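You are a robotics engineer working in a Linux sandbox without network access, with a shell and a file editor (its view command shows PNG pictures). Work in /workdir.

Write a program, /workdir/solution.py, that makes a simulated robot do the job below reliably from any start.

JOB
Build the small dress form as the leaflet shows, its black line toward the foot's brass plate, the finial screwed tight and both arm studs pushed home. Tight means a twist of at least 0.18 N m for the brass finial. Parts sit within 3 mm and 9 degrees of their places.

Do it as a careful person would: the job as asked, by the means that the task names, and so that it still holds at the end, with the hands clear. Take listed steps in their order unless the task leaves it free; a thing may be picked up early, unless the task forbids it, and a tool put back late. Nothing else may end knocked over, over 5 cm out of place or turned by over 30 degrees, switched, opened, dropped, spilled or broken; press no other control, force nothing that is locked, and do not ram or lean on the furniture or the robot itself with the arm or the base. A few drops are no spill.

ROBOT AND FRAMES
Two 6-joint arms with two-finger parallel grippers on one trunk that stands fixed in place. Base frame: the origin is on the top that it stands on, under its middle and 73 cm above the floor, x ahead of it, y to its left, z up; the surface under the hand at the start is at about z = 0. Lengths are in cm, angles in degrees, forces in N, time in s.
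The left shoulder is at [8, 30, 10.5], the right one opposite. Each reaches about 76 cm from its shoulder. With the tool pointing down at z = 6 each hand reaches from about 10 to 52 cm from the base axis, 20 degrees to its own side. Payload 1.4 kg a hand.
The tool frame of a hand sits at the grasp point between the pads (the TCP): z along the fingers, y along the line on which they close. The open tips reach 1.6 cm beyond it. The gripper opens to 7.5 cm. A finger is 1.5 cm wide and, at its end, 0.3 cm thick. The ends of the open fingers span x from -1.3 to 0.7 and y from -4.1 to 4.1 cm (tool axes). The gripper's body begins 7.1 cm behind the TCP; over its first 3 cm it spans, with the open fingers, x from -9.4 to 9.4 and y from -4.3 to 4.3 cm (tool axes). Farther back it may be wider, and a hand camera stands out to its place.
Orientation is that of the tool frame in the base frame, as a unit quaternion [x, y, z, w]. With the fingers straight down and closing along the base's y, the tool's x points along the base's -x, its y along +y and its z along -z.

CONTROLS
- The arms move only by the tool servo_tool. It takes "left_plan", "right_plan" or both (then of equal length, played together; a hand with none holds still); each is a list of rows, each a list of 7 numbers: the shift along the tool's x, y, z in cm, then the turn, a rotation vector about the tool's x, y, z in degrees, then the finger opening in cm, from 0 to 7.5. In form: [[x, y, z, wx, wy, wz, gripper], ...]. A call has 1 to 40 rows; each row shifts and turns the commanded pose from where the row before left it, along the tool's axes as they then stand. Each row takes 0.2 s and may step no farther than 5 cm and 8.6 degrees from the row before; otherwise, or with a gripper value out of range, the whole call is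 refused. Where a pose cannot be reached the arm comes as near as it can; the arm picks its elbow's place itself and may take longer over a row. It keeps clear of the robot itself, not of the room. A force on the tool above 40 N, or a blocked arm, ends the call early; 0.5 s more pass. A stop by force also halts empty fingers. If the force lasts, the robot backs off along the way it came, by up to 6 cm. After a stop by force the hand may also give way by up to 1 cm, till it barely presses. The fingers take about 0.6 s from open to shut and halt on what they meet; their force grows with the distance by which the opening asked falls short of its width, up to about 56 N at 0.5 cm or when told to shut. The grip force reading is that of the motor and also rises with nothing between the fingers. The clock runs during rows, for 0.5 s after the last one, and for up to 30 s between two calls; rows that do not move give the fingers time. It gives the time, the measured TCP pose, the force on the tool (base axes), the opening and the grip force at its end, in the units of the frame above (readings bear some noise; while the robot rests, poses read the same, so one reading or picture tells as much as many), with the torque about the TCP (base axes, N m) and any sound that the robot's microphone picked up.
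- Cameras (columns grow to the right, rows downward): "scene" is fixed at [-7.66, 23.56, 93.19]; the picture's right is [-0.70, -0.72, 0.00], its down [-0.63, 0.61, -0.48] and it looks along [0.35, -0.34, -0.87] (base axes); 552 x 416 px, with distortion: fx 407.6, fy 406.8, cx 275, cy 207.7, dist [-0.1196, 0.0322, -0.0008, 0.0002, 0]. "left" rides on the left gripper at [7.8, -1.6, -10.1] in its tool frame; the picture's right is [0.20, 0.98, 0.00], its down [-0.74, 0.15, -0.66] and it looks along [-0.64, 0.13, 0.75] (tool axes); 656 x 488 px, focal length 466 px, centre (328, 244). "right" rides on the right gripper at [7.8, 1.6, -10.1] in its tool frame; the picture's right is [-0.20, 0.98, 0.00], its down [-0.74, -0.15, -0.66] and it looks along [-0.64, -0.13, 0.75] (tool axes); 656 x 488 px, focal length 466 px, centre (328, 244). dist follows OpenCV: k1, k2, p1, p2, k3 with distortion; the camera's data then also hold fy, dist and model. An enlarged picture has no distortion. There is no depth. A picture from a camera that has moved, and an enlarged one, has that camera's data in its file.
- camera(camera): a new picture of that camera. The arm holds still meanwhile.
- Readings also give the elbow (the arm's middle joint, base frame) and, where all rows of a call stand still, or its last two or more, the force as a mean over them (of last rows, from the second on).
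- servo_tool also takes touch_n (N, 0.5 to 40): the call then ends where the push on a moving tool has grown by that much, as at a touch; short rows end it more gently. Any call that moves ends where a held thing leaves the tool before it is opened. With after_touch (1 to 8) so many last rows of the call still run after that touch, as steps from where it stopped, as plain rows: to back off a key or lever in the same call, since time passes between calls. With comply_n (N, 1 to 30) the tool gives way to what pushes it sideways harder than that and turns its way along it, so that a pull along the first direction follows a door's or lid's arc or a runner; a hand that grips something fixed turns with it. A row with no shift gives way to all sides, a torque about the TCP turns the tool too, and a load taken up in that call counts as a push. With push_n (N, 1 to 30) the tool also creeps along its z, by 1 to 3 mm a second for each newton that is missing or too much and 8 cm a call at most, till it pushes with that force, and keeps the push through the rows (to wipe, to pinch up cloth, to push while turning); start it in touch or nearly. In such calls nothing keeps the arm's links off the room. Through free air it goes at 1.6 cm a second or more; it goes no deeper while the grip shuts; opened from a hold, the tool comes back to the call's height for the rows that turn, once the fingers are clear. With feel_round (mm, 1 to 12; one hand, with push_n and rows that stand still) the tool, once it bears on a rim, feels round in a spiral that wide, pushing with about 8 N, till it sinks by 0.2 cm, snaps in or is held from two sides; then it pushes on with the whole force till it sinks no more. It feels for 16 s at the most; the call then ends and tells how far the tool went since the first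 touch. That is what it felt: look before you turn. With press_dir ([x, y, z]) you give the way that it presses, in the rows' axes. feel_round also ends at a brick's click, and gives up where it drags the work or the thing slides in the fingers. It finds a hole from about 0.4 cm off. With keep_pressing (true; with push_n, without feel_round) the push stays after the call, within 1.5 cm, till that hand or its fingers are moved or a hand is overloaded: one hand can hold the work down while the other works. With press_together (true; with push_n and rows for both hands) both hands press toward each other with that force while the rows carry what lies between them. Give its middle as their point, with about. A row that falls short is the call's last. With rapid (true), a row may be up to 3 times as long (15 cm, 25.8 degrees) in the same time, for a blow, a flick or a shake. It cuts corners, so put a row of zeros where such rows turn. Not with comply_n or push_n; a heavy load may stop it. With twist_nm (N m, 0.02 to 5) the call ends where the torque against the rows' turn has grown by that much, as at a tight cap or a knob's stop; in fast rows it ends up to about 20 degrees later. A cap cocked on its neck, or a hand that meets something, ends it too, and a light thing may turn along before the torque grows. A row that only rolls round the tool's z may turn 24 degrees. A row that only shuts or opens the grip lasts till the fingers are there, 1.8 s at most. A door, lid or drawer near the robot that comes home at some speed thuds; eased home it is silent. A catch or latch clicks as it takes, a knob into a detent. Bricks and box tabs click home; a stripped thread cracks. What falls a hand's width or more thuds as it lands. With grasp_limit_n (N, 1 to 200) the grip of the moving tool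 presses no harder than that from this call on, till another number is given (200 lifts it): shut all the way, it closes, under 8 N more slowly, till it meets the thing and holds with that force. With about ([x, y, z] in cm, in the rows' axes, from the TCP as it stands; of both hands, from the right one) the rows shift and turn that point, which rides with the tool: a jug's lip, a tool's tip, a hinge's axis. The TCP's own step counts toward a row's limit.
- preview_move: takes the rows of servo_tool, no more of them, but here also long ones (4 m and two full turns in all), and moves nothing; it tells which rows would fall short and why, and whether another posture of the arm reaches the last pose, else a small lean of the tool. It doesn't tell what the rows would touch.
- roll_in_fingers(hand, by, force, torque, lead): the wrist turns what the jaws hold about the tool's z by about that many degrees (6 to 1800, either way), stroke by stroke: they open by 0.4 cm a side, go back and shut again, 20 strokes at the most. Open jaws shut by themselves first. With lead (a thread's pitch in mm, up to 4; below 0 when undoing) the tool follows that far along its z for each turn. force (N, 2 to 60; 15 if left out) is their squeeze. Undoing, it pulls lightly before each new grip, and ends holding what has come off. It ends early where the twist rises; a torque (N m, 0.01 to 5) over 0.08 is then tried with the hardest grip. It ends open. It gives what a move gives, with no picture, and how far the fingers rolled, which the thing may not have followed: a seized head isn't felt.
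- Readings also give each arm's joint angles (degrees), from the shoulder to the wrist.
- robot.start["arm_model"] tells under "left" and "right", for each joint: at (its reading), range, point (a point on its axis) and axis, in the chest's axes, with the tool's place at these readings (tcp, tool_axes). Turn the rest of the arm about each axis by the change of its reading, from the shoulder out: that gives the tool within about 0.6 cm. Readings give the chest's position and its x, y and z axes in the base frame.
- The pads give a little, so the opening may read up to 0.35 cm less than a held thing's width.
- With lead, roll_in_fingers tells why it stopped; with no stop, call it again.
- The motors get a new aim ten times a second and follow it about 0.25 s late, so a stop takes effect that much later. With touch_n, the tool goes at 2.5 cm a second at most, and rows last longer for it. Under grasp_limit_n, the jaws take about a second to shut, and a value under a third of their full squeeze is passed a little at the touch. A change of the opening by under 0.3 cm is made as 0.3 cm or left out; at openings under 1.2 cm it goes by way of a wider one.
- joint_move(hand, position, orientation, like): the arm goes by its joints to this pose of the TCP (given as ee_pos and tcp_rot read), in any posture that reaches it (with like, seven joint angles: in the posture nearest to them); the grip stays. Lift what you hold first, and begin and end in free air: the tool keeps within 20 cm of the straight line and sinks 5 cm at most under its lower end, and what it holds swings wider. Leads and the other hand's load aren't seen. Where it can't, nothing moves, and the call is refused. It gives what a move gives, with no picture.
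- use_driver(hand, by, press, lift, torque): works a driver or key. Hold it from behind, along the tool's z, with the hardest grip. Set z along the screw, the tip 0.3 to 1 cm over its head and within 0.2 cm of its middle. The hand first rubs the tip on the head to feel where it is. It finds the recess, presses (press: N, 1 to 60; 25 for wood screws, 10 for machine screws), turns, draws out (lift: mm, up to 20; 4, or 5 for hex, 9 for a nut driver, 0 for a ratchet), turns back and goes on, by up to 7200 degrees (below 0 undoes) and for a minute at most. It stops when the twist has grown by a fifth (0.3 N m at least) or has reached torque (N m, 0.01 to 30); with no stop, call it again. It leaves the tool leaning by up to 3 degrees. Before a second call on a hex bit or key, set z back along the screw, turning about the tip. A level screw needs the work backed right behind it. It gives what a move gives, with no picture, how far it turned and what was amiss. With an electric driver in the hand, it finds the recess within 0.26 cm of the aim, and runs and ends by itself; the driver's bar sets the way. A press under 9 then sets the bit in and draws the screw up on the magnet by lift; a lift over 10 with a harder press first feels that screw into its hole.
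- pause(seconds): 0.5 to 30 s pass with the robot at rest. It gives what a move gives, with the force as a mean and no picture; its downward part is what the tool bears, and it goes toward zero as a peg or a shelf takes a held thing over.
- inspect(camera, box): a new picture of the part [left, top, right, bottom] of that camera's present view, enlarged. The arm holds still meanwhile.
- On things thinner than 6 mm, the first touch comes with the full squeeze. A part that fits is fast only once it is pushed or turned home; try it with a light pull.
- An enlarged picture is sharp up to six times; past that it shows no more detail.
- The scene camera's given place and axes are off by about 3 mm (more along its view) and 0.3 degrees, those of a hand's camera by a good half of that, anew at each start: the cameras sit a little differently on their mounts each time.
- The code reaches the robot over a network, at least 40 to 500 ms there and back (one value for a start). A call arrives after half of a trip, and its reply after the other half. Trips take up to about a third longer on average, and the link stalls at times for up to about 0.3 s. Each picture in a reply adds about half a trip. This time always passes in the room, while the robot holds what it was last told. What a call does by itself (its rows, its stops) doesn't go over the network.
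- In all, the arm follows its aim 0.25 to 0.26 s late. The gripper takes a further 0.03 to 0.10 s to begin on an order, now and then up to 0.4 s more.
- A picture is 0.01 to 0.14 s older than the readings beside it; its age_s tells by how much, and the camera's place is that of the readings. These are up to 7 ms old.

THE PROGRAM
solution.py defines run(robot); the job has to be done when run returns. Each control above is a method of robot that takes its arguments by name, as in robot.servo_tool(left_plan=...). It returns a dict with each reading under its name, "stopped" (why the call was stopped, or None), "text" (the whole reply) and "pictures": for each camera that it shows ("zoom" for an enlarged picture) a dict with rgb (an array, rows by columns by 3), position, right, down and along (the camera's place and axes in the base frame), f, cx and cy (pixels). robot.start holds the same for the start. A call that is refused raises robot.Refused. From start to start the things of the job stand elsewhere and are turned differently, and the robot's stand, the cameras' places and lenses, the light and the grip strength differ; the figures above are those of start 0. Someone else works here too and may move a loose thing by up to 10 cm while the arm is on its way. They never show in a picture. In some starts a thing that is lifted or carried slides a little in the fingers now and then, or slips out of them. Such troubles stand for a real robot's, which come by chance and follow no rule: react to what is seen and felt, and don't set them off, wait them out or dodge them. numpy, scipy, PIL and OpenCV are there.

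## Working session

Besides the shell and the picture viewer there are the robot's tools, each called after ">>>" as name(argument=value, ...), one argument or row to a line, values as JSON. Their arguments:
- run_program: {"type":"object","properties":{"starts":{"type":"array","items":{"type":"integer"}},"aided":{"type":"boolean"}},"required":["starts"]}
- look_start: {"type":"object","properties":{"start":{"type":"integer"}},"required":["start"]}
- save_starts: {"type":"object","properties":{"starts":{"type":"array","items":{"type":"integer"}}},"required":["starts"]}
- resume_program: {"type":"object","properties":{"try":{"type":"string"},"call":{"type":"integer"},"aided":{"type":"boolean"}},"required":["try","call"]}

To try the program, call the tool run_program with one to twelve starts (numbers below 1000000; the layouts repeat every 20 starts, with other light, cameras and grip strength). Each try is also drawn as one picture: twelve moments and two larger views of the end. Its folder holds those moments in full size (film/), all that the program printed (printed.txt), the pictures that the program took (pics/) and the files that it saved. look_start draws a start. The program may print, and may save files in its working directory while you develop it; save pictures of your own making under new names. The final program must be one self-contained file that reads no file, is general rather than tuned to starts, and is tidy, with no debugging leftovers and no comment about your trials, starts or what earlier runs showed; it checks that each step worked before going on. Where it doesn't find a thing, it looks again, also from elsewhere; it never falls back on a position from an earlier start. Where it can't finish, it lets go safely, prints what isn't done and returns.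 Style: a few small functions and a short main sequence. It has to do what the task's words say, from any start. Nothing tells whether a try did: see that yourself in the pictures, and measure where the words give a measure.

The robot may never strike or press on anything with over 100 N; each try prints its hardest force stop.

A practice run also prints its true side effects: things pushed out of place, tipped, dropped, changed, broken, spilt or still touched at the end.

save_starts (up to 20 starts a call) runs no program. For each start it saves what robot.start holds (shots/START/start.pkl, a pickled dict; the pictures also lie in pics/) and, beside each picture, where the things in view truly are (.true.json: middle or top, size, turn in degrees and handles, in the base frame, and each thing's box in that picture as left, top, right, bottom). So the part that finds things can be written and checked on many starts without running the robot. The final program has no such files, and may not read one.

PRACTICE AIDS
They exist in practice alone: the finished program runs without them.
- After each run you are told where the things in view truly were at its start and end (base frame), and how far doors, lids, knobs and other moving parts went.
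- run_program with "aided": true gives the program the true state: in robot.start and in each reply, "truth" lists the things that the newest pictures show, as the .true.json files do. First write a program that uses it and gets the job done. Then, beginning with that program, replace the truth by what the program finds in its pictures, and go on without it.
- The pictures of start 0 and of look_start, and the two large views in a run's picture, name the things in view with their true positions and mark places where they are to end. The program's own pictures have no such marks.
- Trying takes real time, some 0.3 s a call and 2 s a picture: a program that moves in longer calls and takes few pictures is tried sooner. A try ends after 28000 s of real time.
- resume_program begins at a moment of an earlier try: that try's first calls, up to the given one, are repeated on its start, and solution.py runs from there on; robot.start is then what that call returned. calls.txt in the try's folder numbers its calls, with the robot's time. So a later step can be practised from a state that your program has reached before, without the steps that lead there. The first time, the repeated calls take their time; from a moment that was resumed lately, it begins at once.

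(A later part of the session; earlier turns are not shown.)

```bash
cd /workdir && cat src/see.py src/world.py src/find.py
```

```text
# ---------------------------------------------------------------- seeing

FAINT = 0.015
Fit = namedtuple("Fit", "pose score seen")


class View:
    """A picture, its camera's pose and what stands in its way."""

    def __init__(self, picture, blocked=None):
        axes = Rotation.from_matrix(np.c_[picture["right"], picture["down"], picture["along"]]).as_matrix()
        self.camera = pose(picture["position"], axes)
        self.rgb, self.blocked = picture["rgb"], blocked
        self.f, self.centre = picture["f"], np.array([picture["cx"], picture["cy"]]) - 0.5
        self.bend = picture.get("dist", (0, 0))

    @property
    def eye(self):
        return self.camera[:3, 3]

    def project(self, points):
        local = (points - self.eye) @ self.camera[:3, :3]
        flat = local[..., :2] / np.maximum(local[..., 2:], 0.1)
        square = np.minimum((flat**2).sum(-1, keepdims=True), 1.5)
        return self.centre + self.f * flat * (1 + self.bend[0] * square + self.bend[1] * square**2)

    def on_level(self, pixels, z):
        rays = np.c_[(pixels - self.centre) / self.f, np.ones(len(pixels))] @ self.camera[:3, :3].T
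        return self.eye + rays * (z - self.eye[2]) / np.minimum(rays[:, 2:], -1e-3)

    def scale(self, point):
        """Pixels per cm at a point."""
        return self.f / max((point - self.eye) @ self.camera[:3, 2], 1)

    def frames(self, points, margin=3):
        pixels = self.project(points)
        return ((pixels > margin) & (pixels < np.array(self.rgb.shape[1::-1]) - 1 - margin)).all(-1)

    def shows(self, points, skip=()):
        seen = self.frames(points)
        if seen.any():
            seen[seen] = sample(self.rgb, self.project(points[seen])).any(1)
        if self.blocked and seen.any():
            seen[seen] = ~self.blocked(self.eye, points[seen], skip)
        return seen


def sample(image, pixels):
    pixels = np.asarray(pixels, "f4")
    found = cv2.remap(image, pixels.reshape(len(pixels), -1, 2), None, cv2.INTER_LINEAR, borderMode=cv2.BORDER_CONSTANT)
    return found.reshape(pixels.shape[:-1] + image.shape[2:])


class Edges:
    """Colour gradients of a view round some points, at about a given number of pixels per cm."""

    def __init__(self, view, points, reach, detail):
        native = view.scale(points.mean(0))
        pixels, size = view.project(points), np.array(view.rgb.shape[1::-1])
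        self.corner = np.clip(pixels.min(0) - reach * native, 0, size - 40).astype(int)
        far = np.clip(pixels.max(0) + reach * native, self.corner + 40, size).astype(int)
        self.view, self.zoom, self.scale = view, min(detail / native, 1.0), min(detail, native)
        patch = view.rgb[self.corner[1]:far[1], self.corner[0]:far[0]].astype("f4")
        patch = cv2.GaussianBlur(cv2.resize(patch, None, fx=self.zoom, fy=self.zoom, interpolation=cv2.INTER_AREA), (0, 0), 1)
        level = cv2.GaussianBlur(patch.mean(2), (0, 0), 4)[..., None] + 30
        patch = patch @ np.array([[0.33, 1, -0.7], [0.33, 0, 1.4], [0.33, -1, -0.7]], "f4")
        self.dx, self.dy = (cv2.Sobel(patch, -1, k, 1 - k) / 8 / level for k in (1, 0))

    def project(self, points):
        return (self.view.project(points) - self.corner + 0.5) * self.zoom - 0.5

    def normals(self, points, along):
        step = self.project(points + 0.01 * along) - self.project(points)
        return step[:, ::-1] * [1, -1] / (np.linalg.norm(step, axis=1, keepdims=True) + 1e-12)

    @staticmethod
    def across(dx, dy, nx, ny):
        """The part of the gradient that runs clearly along a normal."""
        return np.maximum(np.linalg.norm(dx * nx + dy * ny, axis=-1) - np.linalg.norm(dx * ny - dy * nx, axis=-1), 0)

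    @cached_property
    def by_direction(self):
        maps = [self.across(self.dx, self.dy, np.cos(a), np.sin(a)).astype("f4") for a in np.arange(12) * np.pi / 12]
        maps = [m / (m + FAINT) for m in maps]
        return np.array([m - 0.7 * cv2.blur(m, (11, 11)) for m in maps])

    def slide(self, points, along, reach):
        """The shift in the picture that lays an outline best on the edges, with its score."""
        r = int(reach * self.scale) + 1
        maps = np.pad(self.by_direction, ((0, 0), (r, r), (r, r)))
        normals = self.normals(points, along)
        directions = np.round(np.arctan2(normals[:, 1], normals[:, 0]) * 12 / np.pi).astype(int) % 12
        pixels = np.clip(self.project(points).round(), 0, np.array(self.dx.shape[1::-1]) - 1).astype(int)
        score = sum(maps[k, y:y + 2 * r + 1, x:x + 2 * r + 1] for k, (x, y) in zip(directions, pixels)) / len(points)
        shifts = np.mgrid[-r:r + 1, -r:r + 1][::-1].reshape(2, -1).T
        score = score.ravel() * (1 - 0.1 * (shifts**2).sum(1) / r**2)
        return score.max(), shifts[score.argmax()]

    def nearest(self, pixels, normals, width):
        """For each outline point, how far along its normal the likeliest edge lies (cm) and how clear that is."""
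        steps = np.arange(-int(4 * width * self.scale) - 4, int(4 * width * self.scale) + 5) / 2
        at = pixels[:, None] + steps[:, None] * normals[:, None]
        slope = self.across(sample(self.dx, at), sample(self.dy, at), *normals.T[..., None, None])
        before, here, after = slope[:, :-2], slope[:, 1:-1], slope[:, 2:]
        offset = (steps[1:-1] + 0.25 * (after - before) / np.maximum(2 * here - before - after, 1e-9)) / self.scale
        clear = here / (here + FAINT) * (here > np.maximum(before, after)) * np.exp(-0.5 * (offset / width)**2)
        best = np.arange(len(pixels)), clear.argmax(1)
        return offset[best].clip(-1, 1), clear[best]


def nudge(place, pivot, step):
    """A pose shifted by step[:3] and turned by step[3:] about a point."""
    return pose(pivot + step[:3], turn(step[3:])) @ pose(-pivot) @ place


def visible_outline(view, mesh, place, skip, density=1.0):
    points, along = mesh.outline(apply(inv(place), view.eye)[0], int(density * mesh.count))
    points, along = apply(place, points), along @ place[:3, :3].T
    seen = view.shows(points, skip)
    return points[seen], along[seen], seen.sum() / max(len(seen), 1)


def search(view, mesh, guesses, reach, spread, skip=(), pivot=None, detail=12):
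    """Slide each guessed pose over the picture; returns (score, pose) for each, best first."""
    outlines = [(guess, *visible_outline(view, mesh, guess, skip, 0.6)[:2]) for guess in guesses]
    outlines = [outline for outline in outlines if len(outline[1]) >= 15]
    if not outlines:
        return []
    edges, found = Edges(view, np.vstack([outline[1] for outline in outlines]), reach + 0.5, detail), []
    for guess, points, along in outlines:
        score, shift = edges.slide(points, along, reach)
        middle = points.mean(0)
        about = middle if pivot is None else pivot
        moved = [apply(nudge(np.eye(4), about, step), middle)[0] for step in 0.01 * np.diag(spread)]
        moves = (edges.project(np.array(moved)) - edges.project(middle)).T / 0.01
        found.append((score, nudge(guess, about, np.linalg.pinv(moves) @ shift * spread)))
    return sorted(found, key=lambda item: -item[0])


def refine(views, mesh, guess, spread, skip=()):
    """Pull a pose onto the pictures' edges; spread is how far off it may be (cm and degrees, base axes)."""
    spread, state, pivot, place = np.array(spread, float), np.zeros(6), None, guess
    for detail, widths in ((12, (0.25, 0.2, 0.15, 0.1)), (30, (0.1, 0.07, 0.05)), (45, (0.04, 0.04, 0.04))):
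        sights = []
        for view in views:
            points, along, seen = visible_outline(view, mesh, place, skip)
            if len(points) >= 15:
                edges = Edges(view, points, 1, detail)
                sights.append((edges, apply(inv(place), points), edges.normals(points, along), seen))
                pivot = points.mean(0) if pivot is None else pivot
        if not sights:
            return Fit(guess, 0.0, 0.0)
        for width in widths:
            places = np.array([nudge(guess, pivot, s * spread) for s in state + 0.01 * np.eye(7, 6, -1)])
            stiffness, pull, scores = np.eye(6), -state, []
            for edges, local, normals, _ in sights:
                pixels = edges.project(apply(places, local))
                moves = ((pixels[1:] - pixels[0]) * normals).sum(-1).T / 0.01 / edges.scale
                offset, clear = edges.nearest(pixels[0], normals, max(width, 0.7 / edges.scale))
                weighed = moves.T * clear**2 * 60 / len(clear) / width**2
                stiffness, pull = stiffness + weighed @ moves, pull + weighed @ offset
                scores.append(clear)
            state = state + np.linalg.solve(stiffness, pull)
        place = nudge(guess, pivot, state * spread)
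    return Fit(place, np.concatenate(scores).mean(), max(sight[3] for sight in sights))


def fit(views, mesh, guesses, reach, spread, skip=(), **how):
    starts = search(views[0], mesh, guesses, reach, spread, skip, **how)
    fits = [refine(views, mesh, start, spread, skip) for score, start in starts[:3] if score > 0.75 * starts[0][0]]
    return max(fits, key=lambda found: found.score, default=Fit(guesses[0], 0.0, 0.0))


# ---------------------------------------------------------------- the work cell

MAST = np.array([(-0.3 * max(z - 8, 0), 0, z, 5.5 if z < 9 else 3) for z in range(2, 66, 3)])
TABLE_CELLS = np.array([(x, y, 1.0) for x in range(2, 69, 6) for y in range(-66, 67, 6)
                        if 7 < np.hypot(x - 6, abs(y) - 30) < 64 and np.hypot(x, y) > 6])


class Cell:
    """The robot's arms, its scene camera and where the things are believed to be."""

    def __init__(self, robot):
        self.robot, self.places = robot, {}
        self.top, self.fallen, self.twists = None, set(), []
        self.left, self.right = self.arms = [Arm(robot, hand, self.places) for hand in ("left", "right")]
        self.left.other, self.right.other = self.right, self.left
        self.scene = View(robot.camera(camera="scene")["pictures"]["scene"], self.blocked)

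    def blocked(self, eye, points, skip):
        hidden = near_sight_lines(eye, points, MAST[:, :3], MAST[:, 3]).any(0)
        return hidden | self.left.hides(eye, points) | self.right.hides(eye, points) | behind_things(
            self.places, eye, points, skip)

    def overview(self, points, zoom=5):
        """One large scene picture, put together from enlarged tiles round the points at one exposure."""
        wide = View(self.robot.camera(camera="scene")["pictures"]["scene"], self.blocked)
        size, view = np.array(wide.rgb.shape[1::-1]), copy(wide)
        view.f, view.centre, view.bend = zoom * view.f, 0.56 * zoom * size, (0, 0)
        view.rgb = np.zeros((*(2 * view.centre[::-1]).astype(int), 3), np.uint8)
        around = (points[:, None] + [(x, y, z) for x in (-6, 6) for y in (-6, 6) for z in (-1, 3)]).reshape(-1, 3)
        for tile in np.unique(wide.project(around[wide.frames(around)]) // (size / zoom), axis=0):
            corners = np.clip([tile * size / zoom - 9, (tile + 1) * size / zoom + 9], 0, size).astype(int)
            part = View(self.robot.inspect(camera="scene", box=corners.ravel().tolist())["pictures"]["zoom"])
            pixels = RANDOM.uniform(0.1, 0.9, (2000, 2)) * size
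            before = sample(wide.rgb, wide.project(part.on_level(pixels, 0)))
            gain = np.median((before + 1.0) / (sample(part.rgb, pixels) + 1.0), 0)
            ratio = view.f / part.f
            cv2.warpAffine((part.rgb * gain).clip(0, 255).astype(np.uint8),
                           np.c_[ratio * np.eye(2), view.centre - ratio * part.centre],
                           view.rgb.shape[1::-1], view.rgb, borderMode=cv2.BORDER_TRANSPARENT)
        return view


def rise(arm):
    """Straight up from the start pose with narrow fingers, as tall things may stand close by."""
    arm.opening, start, azimuth = 1.0, arm.aim, arm.posture[0]
    pivot, tilts, legs = apply(start, [0.6, 0, -8])[0], np.arange(0, 60, 0.5), []
    for height in range(2, 21, 2):
        swings = rot(2, azimuth) @ rot(1, -tilts) @ rot(2, -azimuth)
        tools = pose(pivot + [0, 0, height], swings) @ pose(-pivot) @ start
        legs.append((tools[np.argmax(arm.joints(tools)[1] > 2)], 0, 1))
    arm.go(*legs)


def stand_aside(arm, eye, points):
    """Take a high posture that hides few of the points from the eye."""
    outward = 1 if arm.hand == "left" else -1
    postures = np.array([(outward * yaw, *bends, 0, 0) for yaw in range(0, 136, 15)
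                         for bends in ((-72, 150, 5), (-45, 105, 15), (-20, 110, 60), (20, 70, 70), (45, 75, 0))], float)
    postures = postures[arm.room(postures) > 3]
    hidden = [arm.hides(eye, points, q).sum() + np.abs(q - arm.posture).max() / 100 for q in postures]
    if hidden:
        arm.travel(arm.tool_at(postures[np.argmin(hidden)]))


def rest(arm):
    """Fold an arm back, out of the other one's way."""
    outward = 1 if arm.hand == "left" else -1
    postures = np.array([(outward * yaw, -50, 120, 10, 0, 0) for yaw in (25, 45, 5, 70, -10, 100, 125)], float)
    posture = postures[np.argmax(arm.room(postures, alone=True) > 4)]
    if np.abs(posture - arm.posture).max() > 5:
        arm.travel(arm.tool_at(posture))


# ---------------------------------------------------------------- finding things

# Lightness, warmth and greenness against the table's.
TINTS = {"foot": (-0.6, 0.3, 0), "holder": (-0.1, 0.25, 0), "stem": (-0.8, 0.63, -0.06), "neck": (-0.05, 0.25, 0),
         "hem plate": (-0.4, 0.75, -0.03), "neck plate": (-0.6, 0.68, 0), "finial": (-0.45, 1.0, 0.32),
         **dict.fromkeys(LINED, (0.05, 0.55, 0.05)), **dict.fromkeys(STUDS, (-0.7, 0.68, 0))}
TINT_SPREAD = np.array([0.3, 0.17, 0.065])
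DIM_EDGED = ("foot", "holder", "stem", "finial")
ON_TABLE = (3, 3, 0.2, 0.6, 0.6, 12)
# How far a thing's axis can be from upright when it has come to rest; the first is the way that it is wanted.
PITCHES = {**dict.fromkeys(BLOCKS, (0,)), **dict.fromkeys(LINED, (0, 180)), **dict.fromkeys(STUDS, (90, 180)),
           "stem": (0, 90, 180), "neck": (0, 93, 180), "neck plate": (0, 90), "finial": (0, 88)}


def tint(rgb):
    return np.log(rgb + 5.0) @ np.array([[1 / 3, 1, -0.5], [1 / 3, 0, 1], [1 / 3, -1, -0.5]])


def table_tint(view):
    tints = tint(view.rgb[::8, ::8].reshape(-1, 3))
    tints = tints[tints[:, 0] > 4]
    return np.median(tints[tints[:, 1] <= np.percentile(tints[:, 1], 4) + 0.13], 0)


def upright(position, heading):
    return pose(np.asarray(position) * [1, 1, 0], rot(2, heading))


def pitch_of(place):
    return np.degrees(np.arccos(place[..., 2, 2].clip(-1, 1)))


def middle_of(name, place):
    return apply(place, [0, 0, np.mean(BLOCKS[name][0][5:])])[0]


def resting(name, position, heading, pitch):
    """The pose of a thing that touches the table, with its middle over a position."""
    tipped = pose(rotation=rot(1, pitch)) @ pose(-middle_of(name, np.eye(4)))
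    lowest = apply(tipped, MESHES[name].edges[:, 0])[:, 2].min()
    return upright(position, heading) @ pose([0, 0, -lowest]) @ tipped


def settled(name, place):
    """The rest that a thing comes to from a pose."""
    pitch = min(PITCHES[name], key=lambda pitch: abs(pitch - pitch_of(place)))
    heading = heading_of(place[:, 2:]) if 45 < pitch < 135 else heading_of(place) + pitch
    return resting(name, middle_of(name, place), heading, pitch)


def find_leaflet(view):
    """The leaflet is the bright face with print all over it."""
    grey = view.rgb.mean(2).astype("f4")
    paper = cv2.morphologyEx(grey, cv2.MORPH_CLOSE, np.ones((5, 5)))
    ink = np.argwhere((grey < 0.8 * paper) & (np.log(paper + 5) > table_tint(view)[0] + 0.25))[:, ::-1]
    ink = view.on_level(ink[::len(ink) // 1500 + 1], 13)
    ink = ink[view.shows(ink)]
    middle = ink[cdist(ink, ink).clip(0, 25).sum(1).argmin()]
    facing = np.degrees(np.arctan2(middle[1], middle[0])) - 90
    guesses = upright(middle, facing + np.arange(-75, 76, 3))
    for reach in (14, 3):
        guesses = [place for _, place in search(view, MESHES["leaflet"], guesses, reach, ON_TABLE, detail=2)]
    return fit([view], MESHES["leaflet"], guesses[:8], 1.5, ON_TABLE)


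def blobs(view, known):
    """Middles and radii of the patches on the table that are not of its colour."""
    grid = np.moveaxis(np.mgrid[-6:76:0.4, -80:80:0.4, 1:2], 0, -1)[:, :, 0]
    colours = sample(view.rgb, view.project(grid))
    warmth = tint(cv2.GaussianBlur(colours.astype("f4"), (0, 0), 0.8))[..., 1] - table_tint(view)[1]
    seen = view.shows(grid[::2, ::2].reshape(-1, 3)).reshape(grid[::2, ::2].shape[:2])
    seen = (cv2.resize(seen.astype("u1"), grid.shape[1::-1]) > 0) & colours.any(-1)
    table = cv2.morphologyEx((seen & (warmth < 0.13)).astype("u1"), cv2.MORPH_OPEN, np.ones((5, 5)))
    if not table.any():
        return []
    top = cv2.fillConvexPoly(0 * table, cv2.convexHull(cv2.findNonZero(table)), 1)
    other = cv2.morphologyEx(top & seen & (warmth > 0.15), cv2.MORPH_CLOSE, np.ones((5, 5)))
    depth = 0.4 * cv2.GaussianBlur(cv2.distanceTransform(other, cv2.DIST_L2, 5), (0, 0), 1)
    peaks = (depth > 0.6) & (depth == cv2.dilate(depth, np.ones((7, 7)))) & (free_space(known, grid) > 1)
    found = []
    for radius, *middle in sorted(np.c_[depth[peaks], grid[peaks]].tolist(), reverse=True):
        if all(np.linalg.norm(middle - before) > size + radius for before, size in found):
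            found.append((np.array(middle), radius))
    return found


def tint_miss(view, name, place):
    """How far the colour inside a thing's outline is from what it should be, in spreads."""
    points = visible_outline(view, MESHES[name], place, (name,))[0]
    colour = np.median(sample(view.rgb, view.project(0.8 * points + 0.2 * points.mean(0))), 0)
    return np.linalg.norm((tint(colour) - table_tint(view) - TINTS[name]) / TINT_SPREAD)


def line_vote(view, name, place):
    """1 if the black line shows where this pose has it, -1 if that side is bare, 0 if it cannot be seen."""
    front = SHAPES[name][0][:-2, 36]
    heights = np.linspace(0.25, front[-1, 2] - 0.25, 20)
    line = np.c_[0 * heights, np.interp(heights, front[:, 2], front[:, 1]), heights]
    sight = apply(inv(place), view.eye) - line
    normals = np.cross([1, 0, 0], np.gradient(line, axis=0))
    facing = (normals * sight).sum(1) / np.linalg.norm(normals, axis=1) / np.linalg.norm(sight, axis=1)
    line = line[(facing * view.scale(place[:3, 3]) > 4.5) & (facing > 0.2) & view.shows(apply(place, line), (name,))
                & ~MESHES[name].hides(sight[0] + line[0], line)]
    if len(line) < 7:
        return 0
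    across = np.linspace(-0.8, 0.8, 33)
    band = apply(place, line[:, None] + np.c_[across, 0.05 * across**2, 0 * across])
    profile = sample(view.rgb, view.project(band)).mean((0, 2))
    dip = (1 - profile[7:-7] / (np.minimum(profile[:-14], profile[14:]) + 1)).max()
    dev_options([(dip, Fit(0, len(line), 0))])  #dev
    return int(dip > 0.18) - int(dip < 0.06)


def identify(view, name, mesh, middle, pitch=0):
    """The best fit of a thing that rests near a point, turned any way."""
    even = name in (*ROUND, *STUDS) and pitch % 180 == 0
    guesses = resting(name, middle, [0] if even else np.arange(0, 360, 12), pitch)
    starts = search(view, mesh, guesses, 1.5 + 0.6 * BLOCKS[name][0][3], ON_TABLE, (name,), detail=8)
    guesses = [nudge(place, middle_of(name, place), np.array([0, 0, 0, 0, 0, by]))
               for _, place in starts[:3] for by in ([0] if even else [-4, 0, 4])] or guesses
    found = fit([view], mesh, guesses, 0.7, ON_TABLE, (name,))
    if pitch % 180:
        other_way = nudge(found.pose, middle_of(name, found.pose), np.array([0, 0, 0, 0, 0, 180]))
        found = max(found, fit([view], mesh, [other_way], 0.7, ON_TABLE, (name,)), key=lambda found: found.score)
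    if found.score < 0.3 or found.seen < 0.5:
        return found._replace(score=0.0)
    miss = max(tint_miss(view, name, found.pose) - 2, 0)
    return found._replace(score=found.score + 0.1 * ((name in DIM_EDGED) - miss + found.seen - 1))


def sightings(view, known, meshes, kinds):
    """For each patch on the table, the name and fit that explain it best; kinds are the names and pitches to try."""
    found = []
    for middle, radius in blobs(view, known):
        options = [(name, identify(view, name, meshes[name], middle, pitch)) for name, pitch in kinds
                   if 0.35 * BLOCKS[name][0][3] < radius < BLOCKS[name][0][3] + 2]
        if options:
            found.append(max(options, key=lambda option: option[1].score))
            dev_log("  blob", middle[:2], radius, [(n, int(pitch_of(f.pose)), round(float(f.score), 2)) for n, f in sorted(options, key=lambda o: -o[1].score)[:3]], quiet=True)  #dev
    return found
```

```bash
cd /workdir && cat src/arm.py src/calib.py
```

```text
# ---------------------------------------------------------------- free space

# Upright blocks that bound each thing: middle x, y, half length, half width, corner radius, bottom, top.
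BLOCKS = {
    "foot": [(0, 0, 6.8, 6.8, 6.8, 0, 1.4), (0, 0, 1.7, 1.5, 0, 0, 3.4)],
    "column": [(0, 0, 0.7, 0.5, 0, 0, 25.3), (0, 0, 1.4, 1.4, 1.4, 2, 2.4)],
    "holder": [(0, 0, 5, 6, 0, 0, 0.8), (0, 3, 1.7, 1.5, 0, 0, 2.9), (0, -3.8, 2, 1, 0, 0, 5)],
    "stem": [(0, 0, 1.65, 1.65, 1.65, 0, 3.8)],
    "hem plate": [(0, 0, 4.4, 2.9, 2.7, 0, 0.8)],
    "hip": [(0, 0.2, 4.35, 2.9, 2.7, 0, 3.6)],
    "waist": [(0, 0, 4, 2.65, 2.5, 0, 3.2)],
    "rib": [(0, -0.2, 3.6, 2.5, 2.4, 0, 2)],
    "bust": [(0, -0.4, 4, 2.85, 2.5, 0, 2.6)],
    "shoulder": [(0, 0, 4, 2.55, 2.3, 0, 2.4), (0, 0, 2.5, 1.7, 1.6, 0, 3.4)],
    "neck": [(0, 0, 1.45, 1.45, 1.45, 0, 1.7)],
    "neck plate": [(0, 0, 1.7, 1.7, 1.7, 0, 0.8)],
    "finial": [(0, 0, 1.35, 1.35, 1.35, 0, 2.7)],
    "stud 1": [(0, 0, 1.05, 1.05, 1.05, 1.6, 2.85), (0, 0, 0.35, 0.35, 0.35, 0, 1.6)],
    "stud 2": [(0, 0, 1.05, 1.05, 1.05, 1.6, 2.85), (0, 0, 0.35, 0.35, 0.35, 0, 1.6)],
}
ROBOT_BLOCKS = [(0, 0, 5.5, 5.5, 5.5, 0, 14), (-8, 0, 10, 3.5, 3.5, 0, 90),
                (6.4, 30, 6, 6, 6, 0, 14.2), (6.4, -30, 6, 6, 6, 0, 14.2),
                (5, 30, 4.7, 11, 2, 0, 6.2), (5, -30, 4.7, 11, 2, 0, 6.2)]
# Balls that fill a finger (y from its pad outward) and the gripper's body: x, y, z, radius.
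FINGER_BALLS = np.array([
    (-0.1, 0.1, 1.0, 0.6), (-0.1, 0.1, 0, 0.7), (-1.2, 0.1, 0, 0.6), (-0.2, 0.2, -1.4, 0.8), (-2.1, 0.2, -1.4, 0.7),
    (-0.4, 0.6, -3, 1.0), (-3.0, 0.6, -3, 1.0), (-0.7, 1.2, -5.3, 1.4), (-3, 1.2, -5.3, 1.4), (-5.5, 1.2, -5.3, 1.4),
    (-8.2, 1.2, -6.6, 1.5), (-0.7, 1.2, -8, 1.5), (-4.4, 1.2, -8, 1.5), (-8.2, 1.2, -8.5, 1.5)])
BODY_BALLS = np.array([(x, y, -8.8, 1.8) for x in (-1, -4.4, -7.8) for y in (-2.8, 0, 2.8)] + [(-4.4, 0, -12.5, 3.4)])
TRAVEL_ROOM = 2.0
RANDOM = np.random.default_rng(0)


def hand_balls(hand, opening):
    side = 1 if hand == "right" else -1
    finger = FINGER_BALLS + [0, opening / 2, 0, 0]
    stalk = np.linspace((-1, 0.4 * side, -12.6, 0.8), (7, 1.6 * side, -11.4, 0.8), 5)
    return np.vstack([finger, finger * [1, -1, 1, 1], BODY_BALLS, stalk, [(8.7, 1.8 * side, -11.1, 1.8)]])


def thing_balls(name):
    balls = []
    for x, y, a, b, corner, low, high in BLOCKS[name]:
        radius = min(b, (high - low) / 2)
        angle = np.linspace(0, 2 * np.pi, 1 if a - radius < 0.3 else int(6 + 2 * a), endpoint=False)
        for z in np.linspace(low + radius, high - radius, int((high - low) / 2) + 1):
            balls += [(x + (a - radius) * np.cos(t), y + (b - radius) * np.sin(t), z, radius) for t in angle]
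    return np.array(balls)


def link_balls(hand, q):
    """Middles of the balls that fill an arm's links; the first four are the upper arm's."""
    shoulder, elbow, wrist, root, _ = chain(hand, q)
    plane = rot(2, q[..., 0])
    knee = elbow + plane @ rot(1, q[..., 1:3].sum(-1)) @ [-6.0, 0, 3]
    motor = root + plane @ rot(1, q[..., 1:4].sum(-1)) @ [-5.5, 0, 0]
    upper = [shoulder + (elbow - shoulder) * t for t in (0.2, 0.45, 0.7, 1)]
    fore = [knee + (wrist - knee) * t for t in (0, 0.25, 0.5, 0.75, 1)]
    return np.stack(upper + fore + [root, motor], -2), np.array([4, 4, 4.5, 5.5, 6, 6, 6, 6, 6, 5, 5])


def block_distance(points, block):
    x, y, a, b, corner, low, high = block
    dx, dy = np.abs(points[..., 0] - x) - a + corner, np.abs(points[..., 1] - y) - b + corner
    flat = np.hypot(np.maximum(dx, 0), np.maximum(dy, 0)) + np.minimum(np.maximum(dx, dy), 0) - corner
    dz = np.maximum(points[..., 2] - high, low - points[..., 2])
    return np.hypot(np.maximum(flat, 0), np.maximum(dz, 0)) + np.minimum(np.maximum(flat, dz), 0)


def leaflet_distance(points):
    """Distance from the leaning leaflet, from the wall behind it and from the far side of the aisle along the table."""
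    y, z = points[..., 1], points[..., 2]
    board = np.maximum(block_distance(points, (0, 0, 21, 9.7, 0, 0, 26.5)), 0.495 * z - 0.869 * (y + 9.7))
    return np.min([board, 14 - y, y + 87], 0)


def free_space(places, points, skip=()):
    """Distance of points from the robot's fixed parts and from the things at their places."""
    room = np.min([block_distance(points, block) for block in ROBOT_BLOCKS], 0)
    for name, place in places.items():
        if name not in skip:
            local = (points - place[:3, 3]) @ place[:3, :3]
            near = [leaflet_distance(local)] if name == "leaflet" else [block_distance(local, b) for b in BLOCKS[name]]
            room = np.minimum(room, np.min(near, 0))
    return room


# ---------------------------------------------------------------- arms

class Trouble(Exception):
    """A step did not work out."""


class OutOfReach(Trouble):
    """A move was not begun because the arm could not follow it."""


def tool_pose(position, heading, tilt, lean=0.0):
    """The tool with its fingers swung up from straight down by tilt, toward heading."""
    return pose(position, rot(2, heading) @ rot(0, lean) @ rot(1, 180 - np.asarray(tilt)))


class Arm:
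    """One arm, moved in true tool poses. Its joints are springs, so a force is asked for as a bend of them."""

    GAINS = np.array([80.0, 80, 80, 10, 10, 10])
    FRICTION = np.array([0.7, 1.1, 1.5, 1.5, 1.4, 0.9])

    def __init__(self, robot, hand, places):
        self.robot, self.hand, self.places = robot, hand, places
        self.other = None
        self.reply = robot.start
        self.opening = self.width
        self.errors, self.doubt, self.hazards, self.barred = np.zeros(9), 2.5, [], []
        self.given_mount = self.mount = None
        self.held, self.hold, self.weight = None, None, 0.0
        self.bias, self.force = np.zeros(6), np.zeros(6)
        self.command = self.read
        self.posture = self.q

    @property
    def read(self):
        turned = Rotation.from_quat(self.reply[self.hand + "_tcp_rot"]).as_matrix()
        return pose(self.reply[self.hand + "_ee_pos"], turned)

    @property
    def q(self):
        return inverse(self.hand, self.read)[0]

    @property
    def tool(self):
        return self.tool_at(self.q)

    @property
    def aim(self):
        return self.tool_at(self.posture)

    @property
    def width(self):
        return self.reply[self.hand + "_grip_width"]

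    def joints(self, tools):
        q, reach = inverse(self.hand, pose(-self.errors[6:]) @ tools)
        q = q - self.errors[:6]
        return q, np.minimum(reach, np.minimum(q - Q_LOW, Q_HIGH - q).min(-1))

    def tool_at(self, q, errors=None):
        """The true tool pose for joint readings; errors are the joints' zero errors and a shift of the base."""
        errors = self.errors if errors is None else errors
        return pose(errors[6:]) @ forward(self.hand, q + errors[:6])

    def hides(self, eye, points, q=None):
        middles, radii = self.balls(self.q if q is None else q)
        return near_sight_lines(eye, points, middles, radii + 0.7).any(0)

    def screen(self):
        """A test for the sight lines that the hand and its load block as they stand now."""
        hand = Mesh([*finger_solids(self.width - 0.15), box(-4.3, 0, 5.2, 4.5, -15, -7)])
        load, local = {self.held: self.hold} if self.held else {}, inv(self.tool)

        def blocked(eye, points, skip):
            eye, points = apply(local, eye)[0], apply(local, points)
            return hand.hides(eye, points) | behind_things(load, eye, points, skip)

        return blocked

    def look(self):
        """A view through the hand's camera, with the joint readings that it was taken at."""
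        view = View(self.robot.camera(camera=self.hand)["pictures"][self.hand])
        if self.mount is None:
            self.given_mount = self.mount = inv(self.read) @ view.camera
        view.q = inverse(self.hand, view.camera @ inv(self.given_mount))[0]
        view.camera = self.tool_at(view.q) @ self.mount
        screens = self.screen(), self.other.screen(), partial(behind_things, self.places)
        view.blocked = lambda *sight: np.any([screen(*sight) for screen in screens], 0)
        return view

    def balls(self, q, opening=None):
        """Middles and radii of balls that fill the links, the hand and its load."""
        balls = hand_balls(self.hand, self.width if opening is None else opening)
        if self.held:
            load = thing_balls(self.held)
            balls = np.vstack([balls, np.c_[apply(self.hold, load[:, :3]), load[:, 3]]])
        links, radii = link_balls(self.hand, q)
        middles = np.concatenate([links + self.errors[6:], apply(self.tool_at(q), balls[:, :3])], -2)
        return middles, np.r_[radii, balls[:, 3]]

    def room(self, q, opening=None, skip=(), low=False, alone=False):
        """Least gap to anything for each posture; low lets the fingertips and the load reach the table."""
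        points, radii = self.balls(q, opening)
        room = (free_space(self.places, points[:, 2:], skip) - radii[2:]).min(1)
        height = points[..., 2] - radii
        for x, y, top in self.hazards:
            room = np.minimum(room, (block_distance(points[:, 3:], (x, y, 3, 3, 0, 0, top)) - radii[3:]).min(1))
        for posture in self.barred:
            room = np.minimum(room, np.abs(q - posture).max(1) / 4 - 1)
        if low:
            height = height + 3.0 * (apply(inv(self.tool_at(q)), points)[..., 2] > -4.5)
        own = np.linalg.norm(points[:, 11:, None] - points[:, None, :4], axis=-1) - radii[11:, None] - radii[:4]
        room = np.minimum(np.minimum(room, height.min(1)) - self.doubt, own.min((1, 2)) - 0.4)
        return room if alone else np.minimum(room, self.apart(q, self.other.q, opening) - 1.0)

    def apart(self, q, other_q, opening=None):
        """Gap to the other arm for each posture."""
        (points, radii), (others, sizes) = self.balls(q, opening), self.other.balls(other_q)
        return ((cdist(points.reshape(-1, 3), others) - sizes).min(1).reshape(points.shape[:2]) - radii).min(1)

    def fits(self, tools, room=0.5, spare=5.0, **how):
        """Which of the tool poses are in reach and clear of everything."""
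        q, reach = self.joints(tools)
        good = reach > spare
        if good.any():
            good[good] = self.room(q[good], **how) > room
        return good

    def anchor(self):
        """Make the robot's commanded pose known again by sending it to where the arm stands."""
        self.posture = np.clip(self.q, Q_LOW + 1, Q_HIGH - 1)
        self.command = forward(self.hand, self.posture)
        quaternion = Rotation.from_matrix(self.command[:3, :3]).as_quat()
        try:
            self.reply = self.robot.joint_move(hand=self.hand, position=self.command[:3, 3].tolist(),
                                               orientation=quaternion.tolist())
        except self.robot.Refused:
            self.command = self.read
        self.bias, self.force = np.zeros(6), np.zeros(6)

    def rows(self, commands):
        rows, last = [], self.command
        for command in commands:
            shift, angle = gap(last, command)
            count = int(max(shift / 4.9, angle / 8.4)) + 1
            for step in between(last, command, np.arange(1, count + 1) / count):
                row = inv(last) @ step
                rows.append(([*row[:3, 3].tolist(), *rotvec(row).tolist(), float(self.opening)], step))
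                last = step
        return rows

    def play(self, commands, **options):
        rows = self.rows(commands)
        for first in range(0, len(rows), 40):
            plan, ends = zip(*rows[first:first + 40])
            plan = {self.hand + "_plan": list(plan)}
            preview = self.robot.preview_move(**plan)["text"]
            if "short" in preview:
                dev_log("PREVIEW", preview[:130], quiet=True)  #dev
                if "body" in preview:
                    row = int(re.search(r"row (\d+)", preview)[1])
                    self.barred.append(inverse(self.hand, ends[row - 1])[0])
                self.anchor()
                raise OutOfReach(f"the {self.hand} arm cannot go that way")
            self.reply = self.other.reply = self.robot.servo_tool(**plan, **options)
            self.command = pose(ends[-1][:3, 3], turn(rotvec(ends[-1])))
            dev_reply(self)  #dev
            stopped, short = self.reply["stopped"], "short" in self.reply["text"]
            if stopped or short:
                self.anchor()
            if stopped or short and len(rows) > 1:
                raise Trouble(f"{self.hand} arm: {stopped or 'a move fell short'}")

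    def bent(self, q, force):
        """The command that holds the arm at q while the tool bears its load and gives this force."""
        torque = jacobian(self.hand, q).T @ (force + [0, 0, self.weight, 0, 0, 0])
        return forward(self.hand, np.clip(q + self.bias + np.degrees(torque / self.GAINS), Q_LOW + 1, Q_HIGH - 1))

    def course(self, legs):
        commands = []
        for tool, force, count in legs:
            force = np.r_[force, np.zeros(6)][:6]
            shift, angle = gap(self.aim, tool)
            shares = np.linspace(0, 1, max(count, int(shift / 2.5) + 1, int(angle / 6) + 1) + 1)[1:]
            q, reach = self.joints(between(self.aim, tool, shares))
            if reach.min() < -3:
                raise OutOfReach(f"the {self.hand} arm cannot reach along that line")
            commands += [self.bent(a, self.force + (force - self.force) * s) for a, s in zip(q, shares)]
            self.posture, self.force = q[-1], force
        return commands

    def go(self, *legs):
        """Move along straight legs, each a tool pose, the force to give there and the least number of rows."""
        self.play(self.course(legs))

    def settle(self, before, tool, within=0.12, tries=4):
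        """Come in to a pose until the readings agree. Each joint comes from one side, so that its friction repeats."""
        self.go((before, 0, 3))
        q = self.joints(tool)[0]
        away = self.posture - q + np.sign(self.posture - q) * self.FRICTION
        self.posture = q
        for attempt in range(tries):
            if attempt:
                self.trim()
            self.play([self.bent(q + share * away, self.force) for share in (0.7, 1, 1, 0.7, 0.45, 0.25, 0.1, 0)])
            shift, angle = gap(tool, self.tool)
            dev_log("   settle", shift, angle, quiet=True)  #dev
            if shift < within and angle < 7 * within:
                return

    def trim(self):
        """Add to later commands what the joints have lagged behind this one."""
        self.bias = np.clip(self.bias + self.posture - self.q, -5, 5)

    def jaws(self, opening, force=200.0):
        if 0 < opening == self.opening:
            return
        self.opening = min(opening, 7.5)
        self.play([self.command], grasp_limit_n=force)

    def passable(self, a, b, ends, upright):
        q = np.linspace(a, b, int(np.abs(a - b).max() / 2.5) + 2)
        if self.held and (self.tool_at(q) @ self.hold @ np.r_[upright[0], 0])[:, 2].min() < upright[1]:
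            return False
        need = np.min([room - 0.2 + 0.06 * np.abs(q - end).max(1) for end, room in ends], 0)
        need = np.minimum(need, TRAVEL_ROOM)
        return all((self.room(q[k::4]) > need[k::4]).all() for k in (1, 3, 2, 0) if k < len(q))

    def route(self, goal, direct):
        """Postures that lead clear of everything from here to the goal, by two random trees."""
        start = self.posture
        ends = list(zip((start, goal), self.room(np.array([start, goal]))))
        upright = None
        if self.held:
            up = (self.aim @ self.hold)[2, :3]
            last = (self.tool_at(goal) @ self.hold)[2, :3] @ up
            upright = up, min(last - 0.05, 0.97 if self.weight > 5 else 0.8)
        if direct and self.passable(start, goal, ends, upright):
            return [start, goal]
        trees = [[start]], [[goal]]
        for attempt in range(60):
            q = start + (goal - start) * RANDOM.uniform(-0.2, 1.2, (30, 1)).clip(0, 1)
            jolt = RANDOM.normal(size=(30, 6)) * [15, 20, 20, 10, 5, 8] * min(0.6 + attempt / 12, 2.5)
            jolt[:, 3] -= jolt[:, 1] + jolt[:, 2]
            q = np.clip(q + jolt, Q_LOW + [4, 4, 36, 4, 12, 4], Q_HIGH - [4, 4, 4, 4, 12, 4])
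            q = q[(self.room(q) > TRAVEL_ROOM) & (np.abs(self.joints(self.tool_at(q))[0] - q).max(1) < 1)]
            for node in q[:8]:
                paths = []
                for tree in trees:
                    near = [tree[0]] + sorted(tree[1:], key=lambda path: np.linalg.norm(path[-1] - node))[:2]
                    path = next((p for p in near if self.passable(p[-1], node, ends, upright)), None)
                    if path:
                        tree.append(path + [node])
                        paths.append(path)
                if len(paths) == 2:
                    return paths[0] + [node] + paths[1][::-1]
        raise OutOfReach(f"no free way for the {self.hand} arm")

    def travel(self, tool, tries=3):
        """Go to a tool pose round whatever is in the way."""
        way = self.route(self.joints(tool)[0], tries == 3)
        self.bias, self.force = np.zeros(6), np.zeros(6)
        commands = []
        for a, b in zip(way, way[1:]):
            poses = forward(self.hand, np.linspace(a, b, 11))
            shift, angle = gap(poses[:-1], poses[1:])
            count = int(10 * max(shift.max() / 4.2, angle.max() / 7.5) * (1.4 if self.held else 1)) + 3
            pace = np.minimum(np.minimum(np.arange(1, count + 1), np.arange(count, 0, -1)), 3)
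            commands += [self.bent(a + (b - a) * s, self.force) for s in np.cumsum(pace) / pace.sum()]
        self.posture = way[-1]
        try:
            self.play(commands + commands[-1:])
        except OutOfReach:
            dev_log("way", np.array(way), quiet=True)  #dev
            if tries == 1:
                raise
            self.travel(tool, tries - 1)


# ---------------------------------------------------------------- calibration

ERROR_SPREAD = np.array([0.7, 0.7, 0.9, 2.5, 2.5, 2.5, 1.2, 0.8, 0.25])


def calibrate_mount(arm, views):
    """Where the camera really sits on the hand, from the open fingers in its pictures."""
    views = [copy(view) for view in views]
    for view in views:
        view.camera, view.blocked = arm.given_mount, lambda eye, points, skip: points[:, 2] < -5
    guesses = pose(np.outer([0, -0.3, 0.3, -0.6, 0.6], arm.given_mount[:3, 2]))
    fingers = fit(views, Mesh(finger_solids(arm.width)), guesses, 0.7, (0.25, 0.25, 0.25, 0.02, 0.02, 0.02))
    dev_log("mount", arm.hand, fingers.score, fingers.pose[:3, 3])  #dev
    if fingers.score > 0.35:
        arm.mount = inv(fingers.pose) @ arm.given_mount


def sights_in(arm, view, covariance):
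    """For each thing that a view shows well: the joint readings, points on the thing and where the camera has them."""
    view.camera = arm.tool_at(view.q) @ arm.mount
    maybe = [arm.errors, *RANDOM.multivariate_normal(arm.errors, covariance, 2 + int(np.trace(covariance)))]
    moves = np.array([view.camera @ inv(arm.tool_at(view.q, errors) @ arm.mount) for errors in maybe])
    for name in STANDING:
        place = arm.places.get(name)
        if name in arm.places and view.shows(apply(moves, place[:3, 3] + [0, 0, 1])[:, 0], (name, *RACKED)).any():
            group = company(arm.places, name)
            found = fit([view], joined(group), moves @ place, 2.5, (0.8, 0.8, 0.8, 2, 2, 4), group, detail=8)
            if found.score + 0.1 * (name in DIM_EDGED) > 0.55 and found.seen > 0.5:
                points = visible_outline(view, joined(group), found.pose, group, 0.1)[0]
                yield view.q, apply(place @ inv(found.pose), points), apply(inv(view.camera), points)


def sight_miss(arm, errors, q, points, seen):
    expected = apply(inv(arm.tool_at(q, errors) @ arm.mount), points)
    miss = (expected - seen * expected[:, 2:] / seen[:, 2:])[:, :2] / (0.1 + 0.005 * seen[:, 2:])
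    return miss.ravel() / np.sqrt(len(points))


def solve_errors(arm, sights):
    """Set the arm's errors to what most sights agree on; returns their covariance and the sights that agree."""
    def misses(errors, leeway):
        each = [sight_miss(arm, errors, *sight) for sight in sights]
        return np.concatenate([errors / ERROR_SPREAD] + [miss / (1 + miss @ miss / leeway**2)**0.4 for miss in each])

    for leeway in (10, 3):
        solution = least_squares(misses, arm.errors, args=(leeway,), ftol=1e-4)
        arm.errors = solution.x
    agreeing = [sight for sight in sights if np.linalg.norm(sight_miss(arm, arm.errors, *sight)) < 3]
    return inv(solution.jac.T @ solution.jac), agreeing


def viewpoints(arm, count=6000):
    """Tool poses, well clear of everything, from which the hand's camera looks at the table."""
    azimuth, out = RANDOM.uniform(-110, 110, count), RANDOM.uniform(12, 55, count)
    spots = (BASE[arm.hand] + rot(2, azimuth)[:, :, 0] * out[:, None]) * [1, 1, 0]
    spots[:, 2] = RANDOM.uniform(9, 28, count)
    tools = tool_pose(spots, azimuth + RANDOM.uniform(-115, 115, count), RANDOM.uniform(-35, 45, count))
    return tools[arm.fits(tools, room=3, opening=7.5)]


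def in_frame(arm, tools, points, steep=0.0):
    """For each tool pose and point, whether the hand's camera has the point in the open part of its picture."""
    cameras = tools @ arm.mount
    x, y, z = np.moveaxis(apply(inv(cameras), points), -1, 0)
    above = (cameras[:, 2, 3:] - points[:, 2]) / np.sqrt(x**2 + y**2 + z**2)
    return (np.abs(x) < 0.55 * z) & (y > -0.42 * z) & (y < -0.08 * z) & (z < 60) & (above > steep)


def calibrate(arm):
    """Find an arm's joint errors from hand pictures of the things at their known places."""
    arm.jaws(7.5)
    calibrate_mount(arm, [arm.look()])
    tools = viewpoints(arm, 20000)
    things = np.array([arm.places[name][:3, 3] for name in STANDING if name in arm.places])
    counts = in_frame(arm, tools, things, steep=0.5).sum(1)
    tools = tools[counts >= min(2, counts.max())]
    visited, views, sights, covariance = [arm.q], [], [], np.diag(ERROR_SPREAD**2)
    for _ in range(16):
        tool = tools[cdist(arm.joints(tools)[0], visited).min(1).argsort()[int(0.96 * len(tools))]]
        visited.append(arm.joints(tool)[0])
        with suppress(OutOfReach):
            arm.travel(tool)
        views.append(arm.look())
        if len(views) == 2:
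            calibrate_mount(arm, views)
        sights += sights_in(arm, views[-1], covariance)
        covariance, agreeing = solve_errors(arm, sights)
        dev_log("sight", arm.hand, len(sights), len(agreeing), arm.errors)  #dev
        if len(agreeing) >= 14 and len({tuple(sight[0]) for sight in agreeing}) >= 7:
            break
    if len(agreeing) < 6:
        raise Trouble(f"the {arm.hand} hand's camera does not make out the things on the table")
    arm.doubt = 0.0
```

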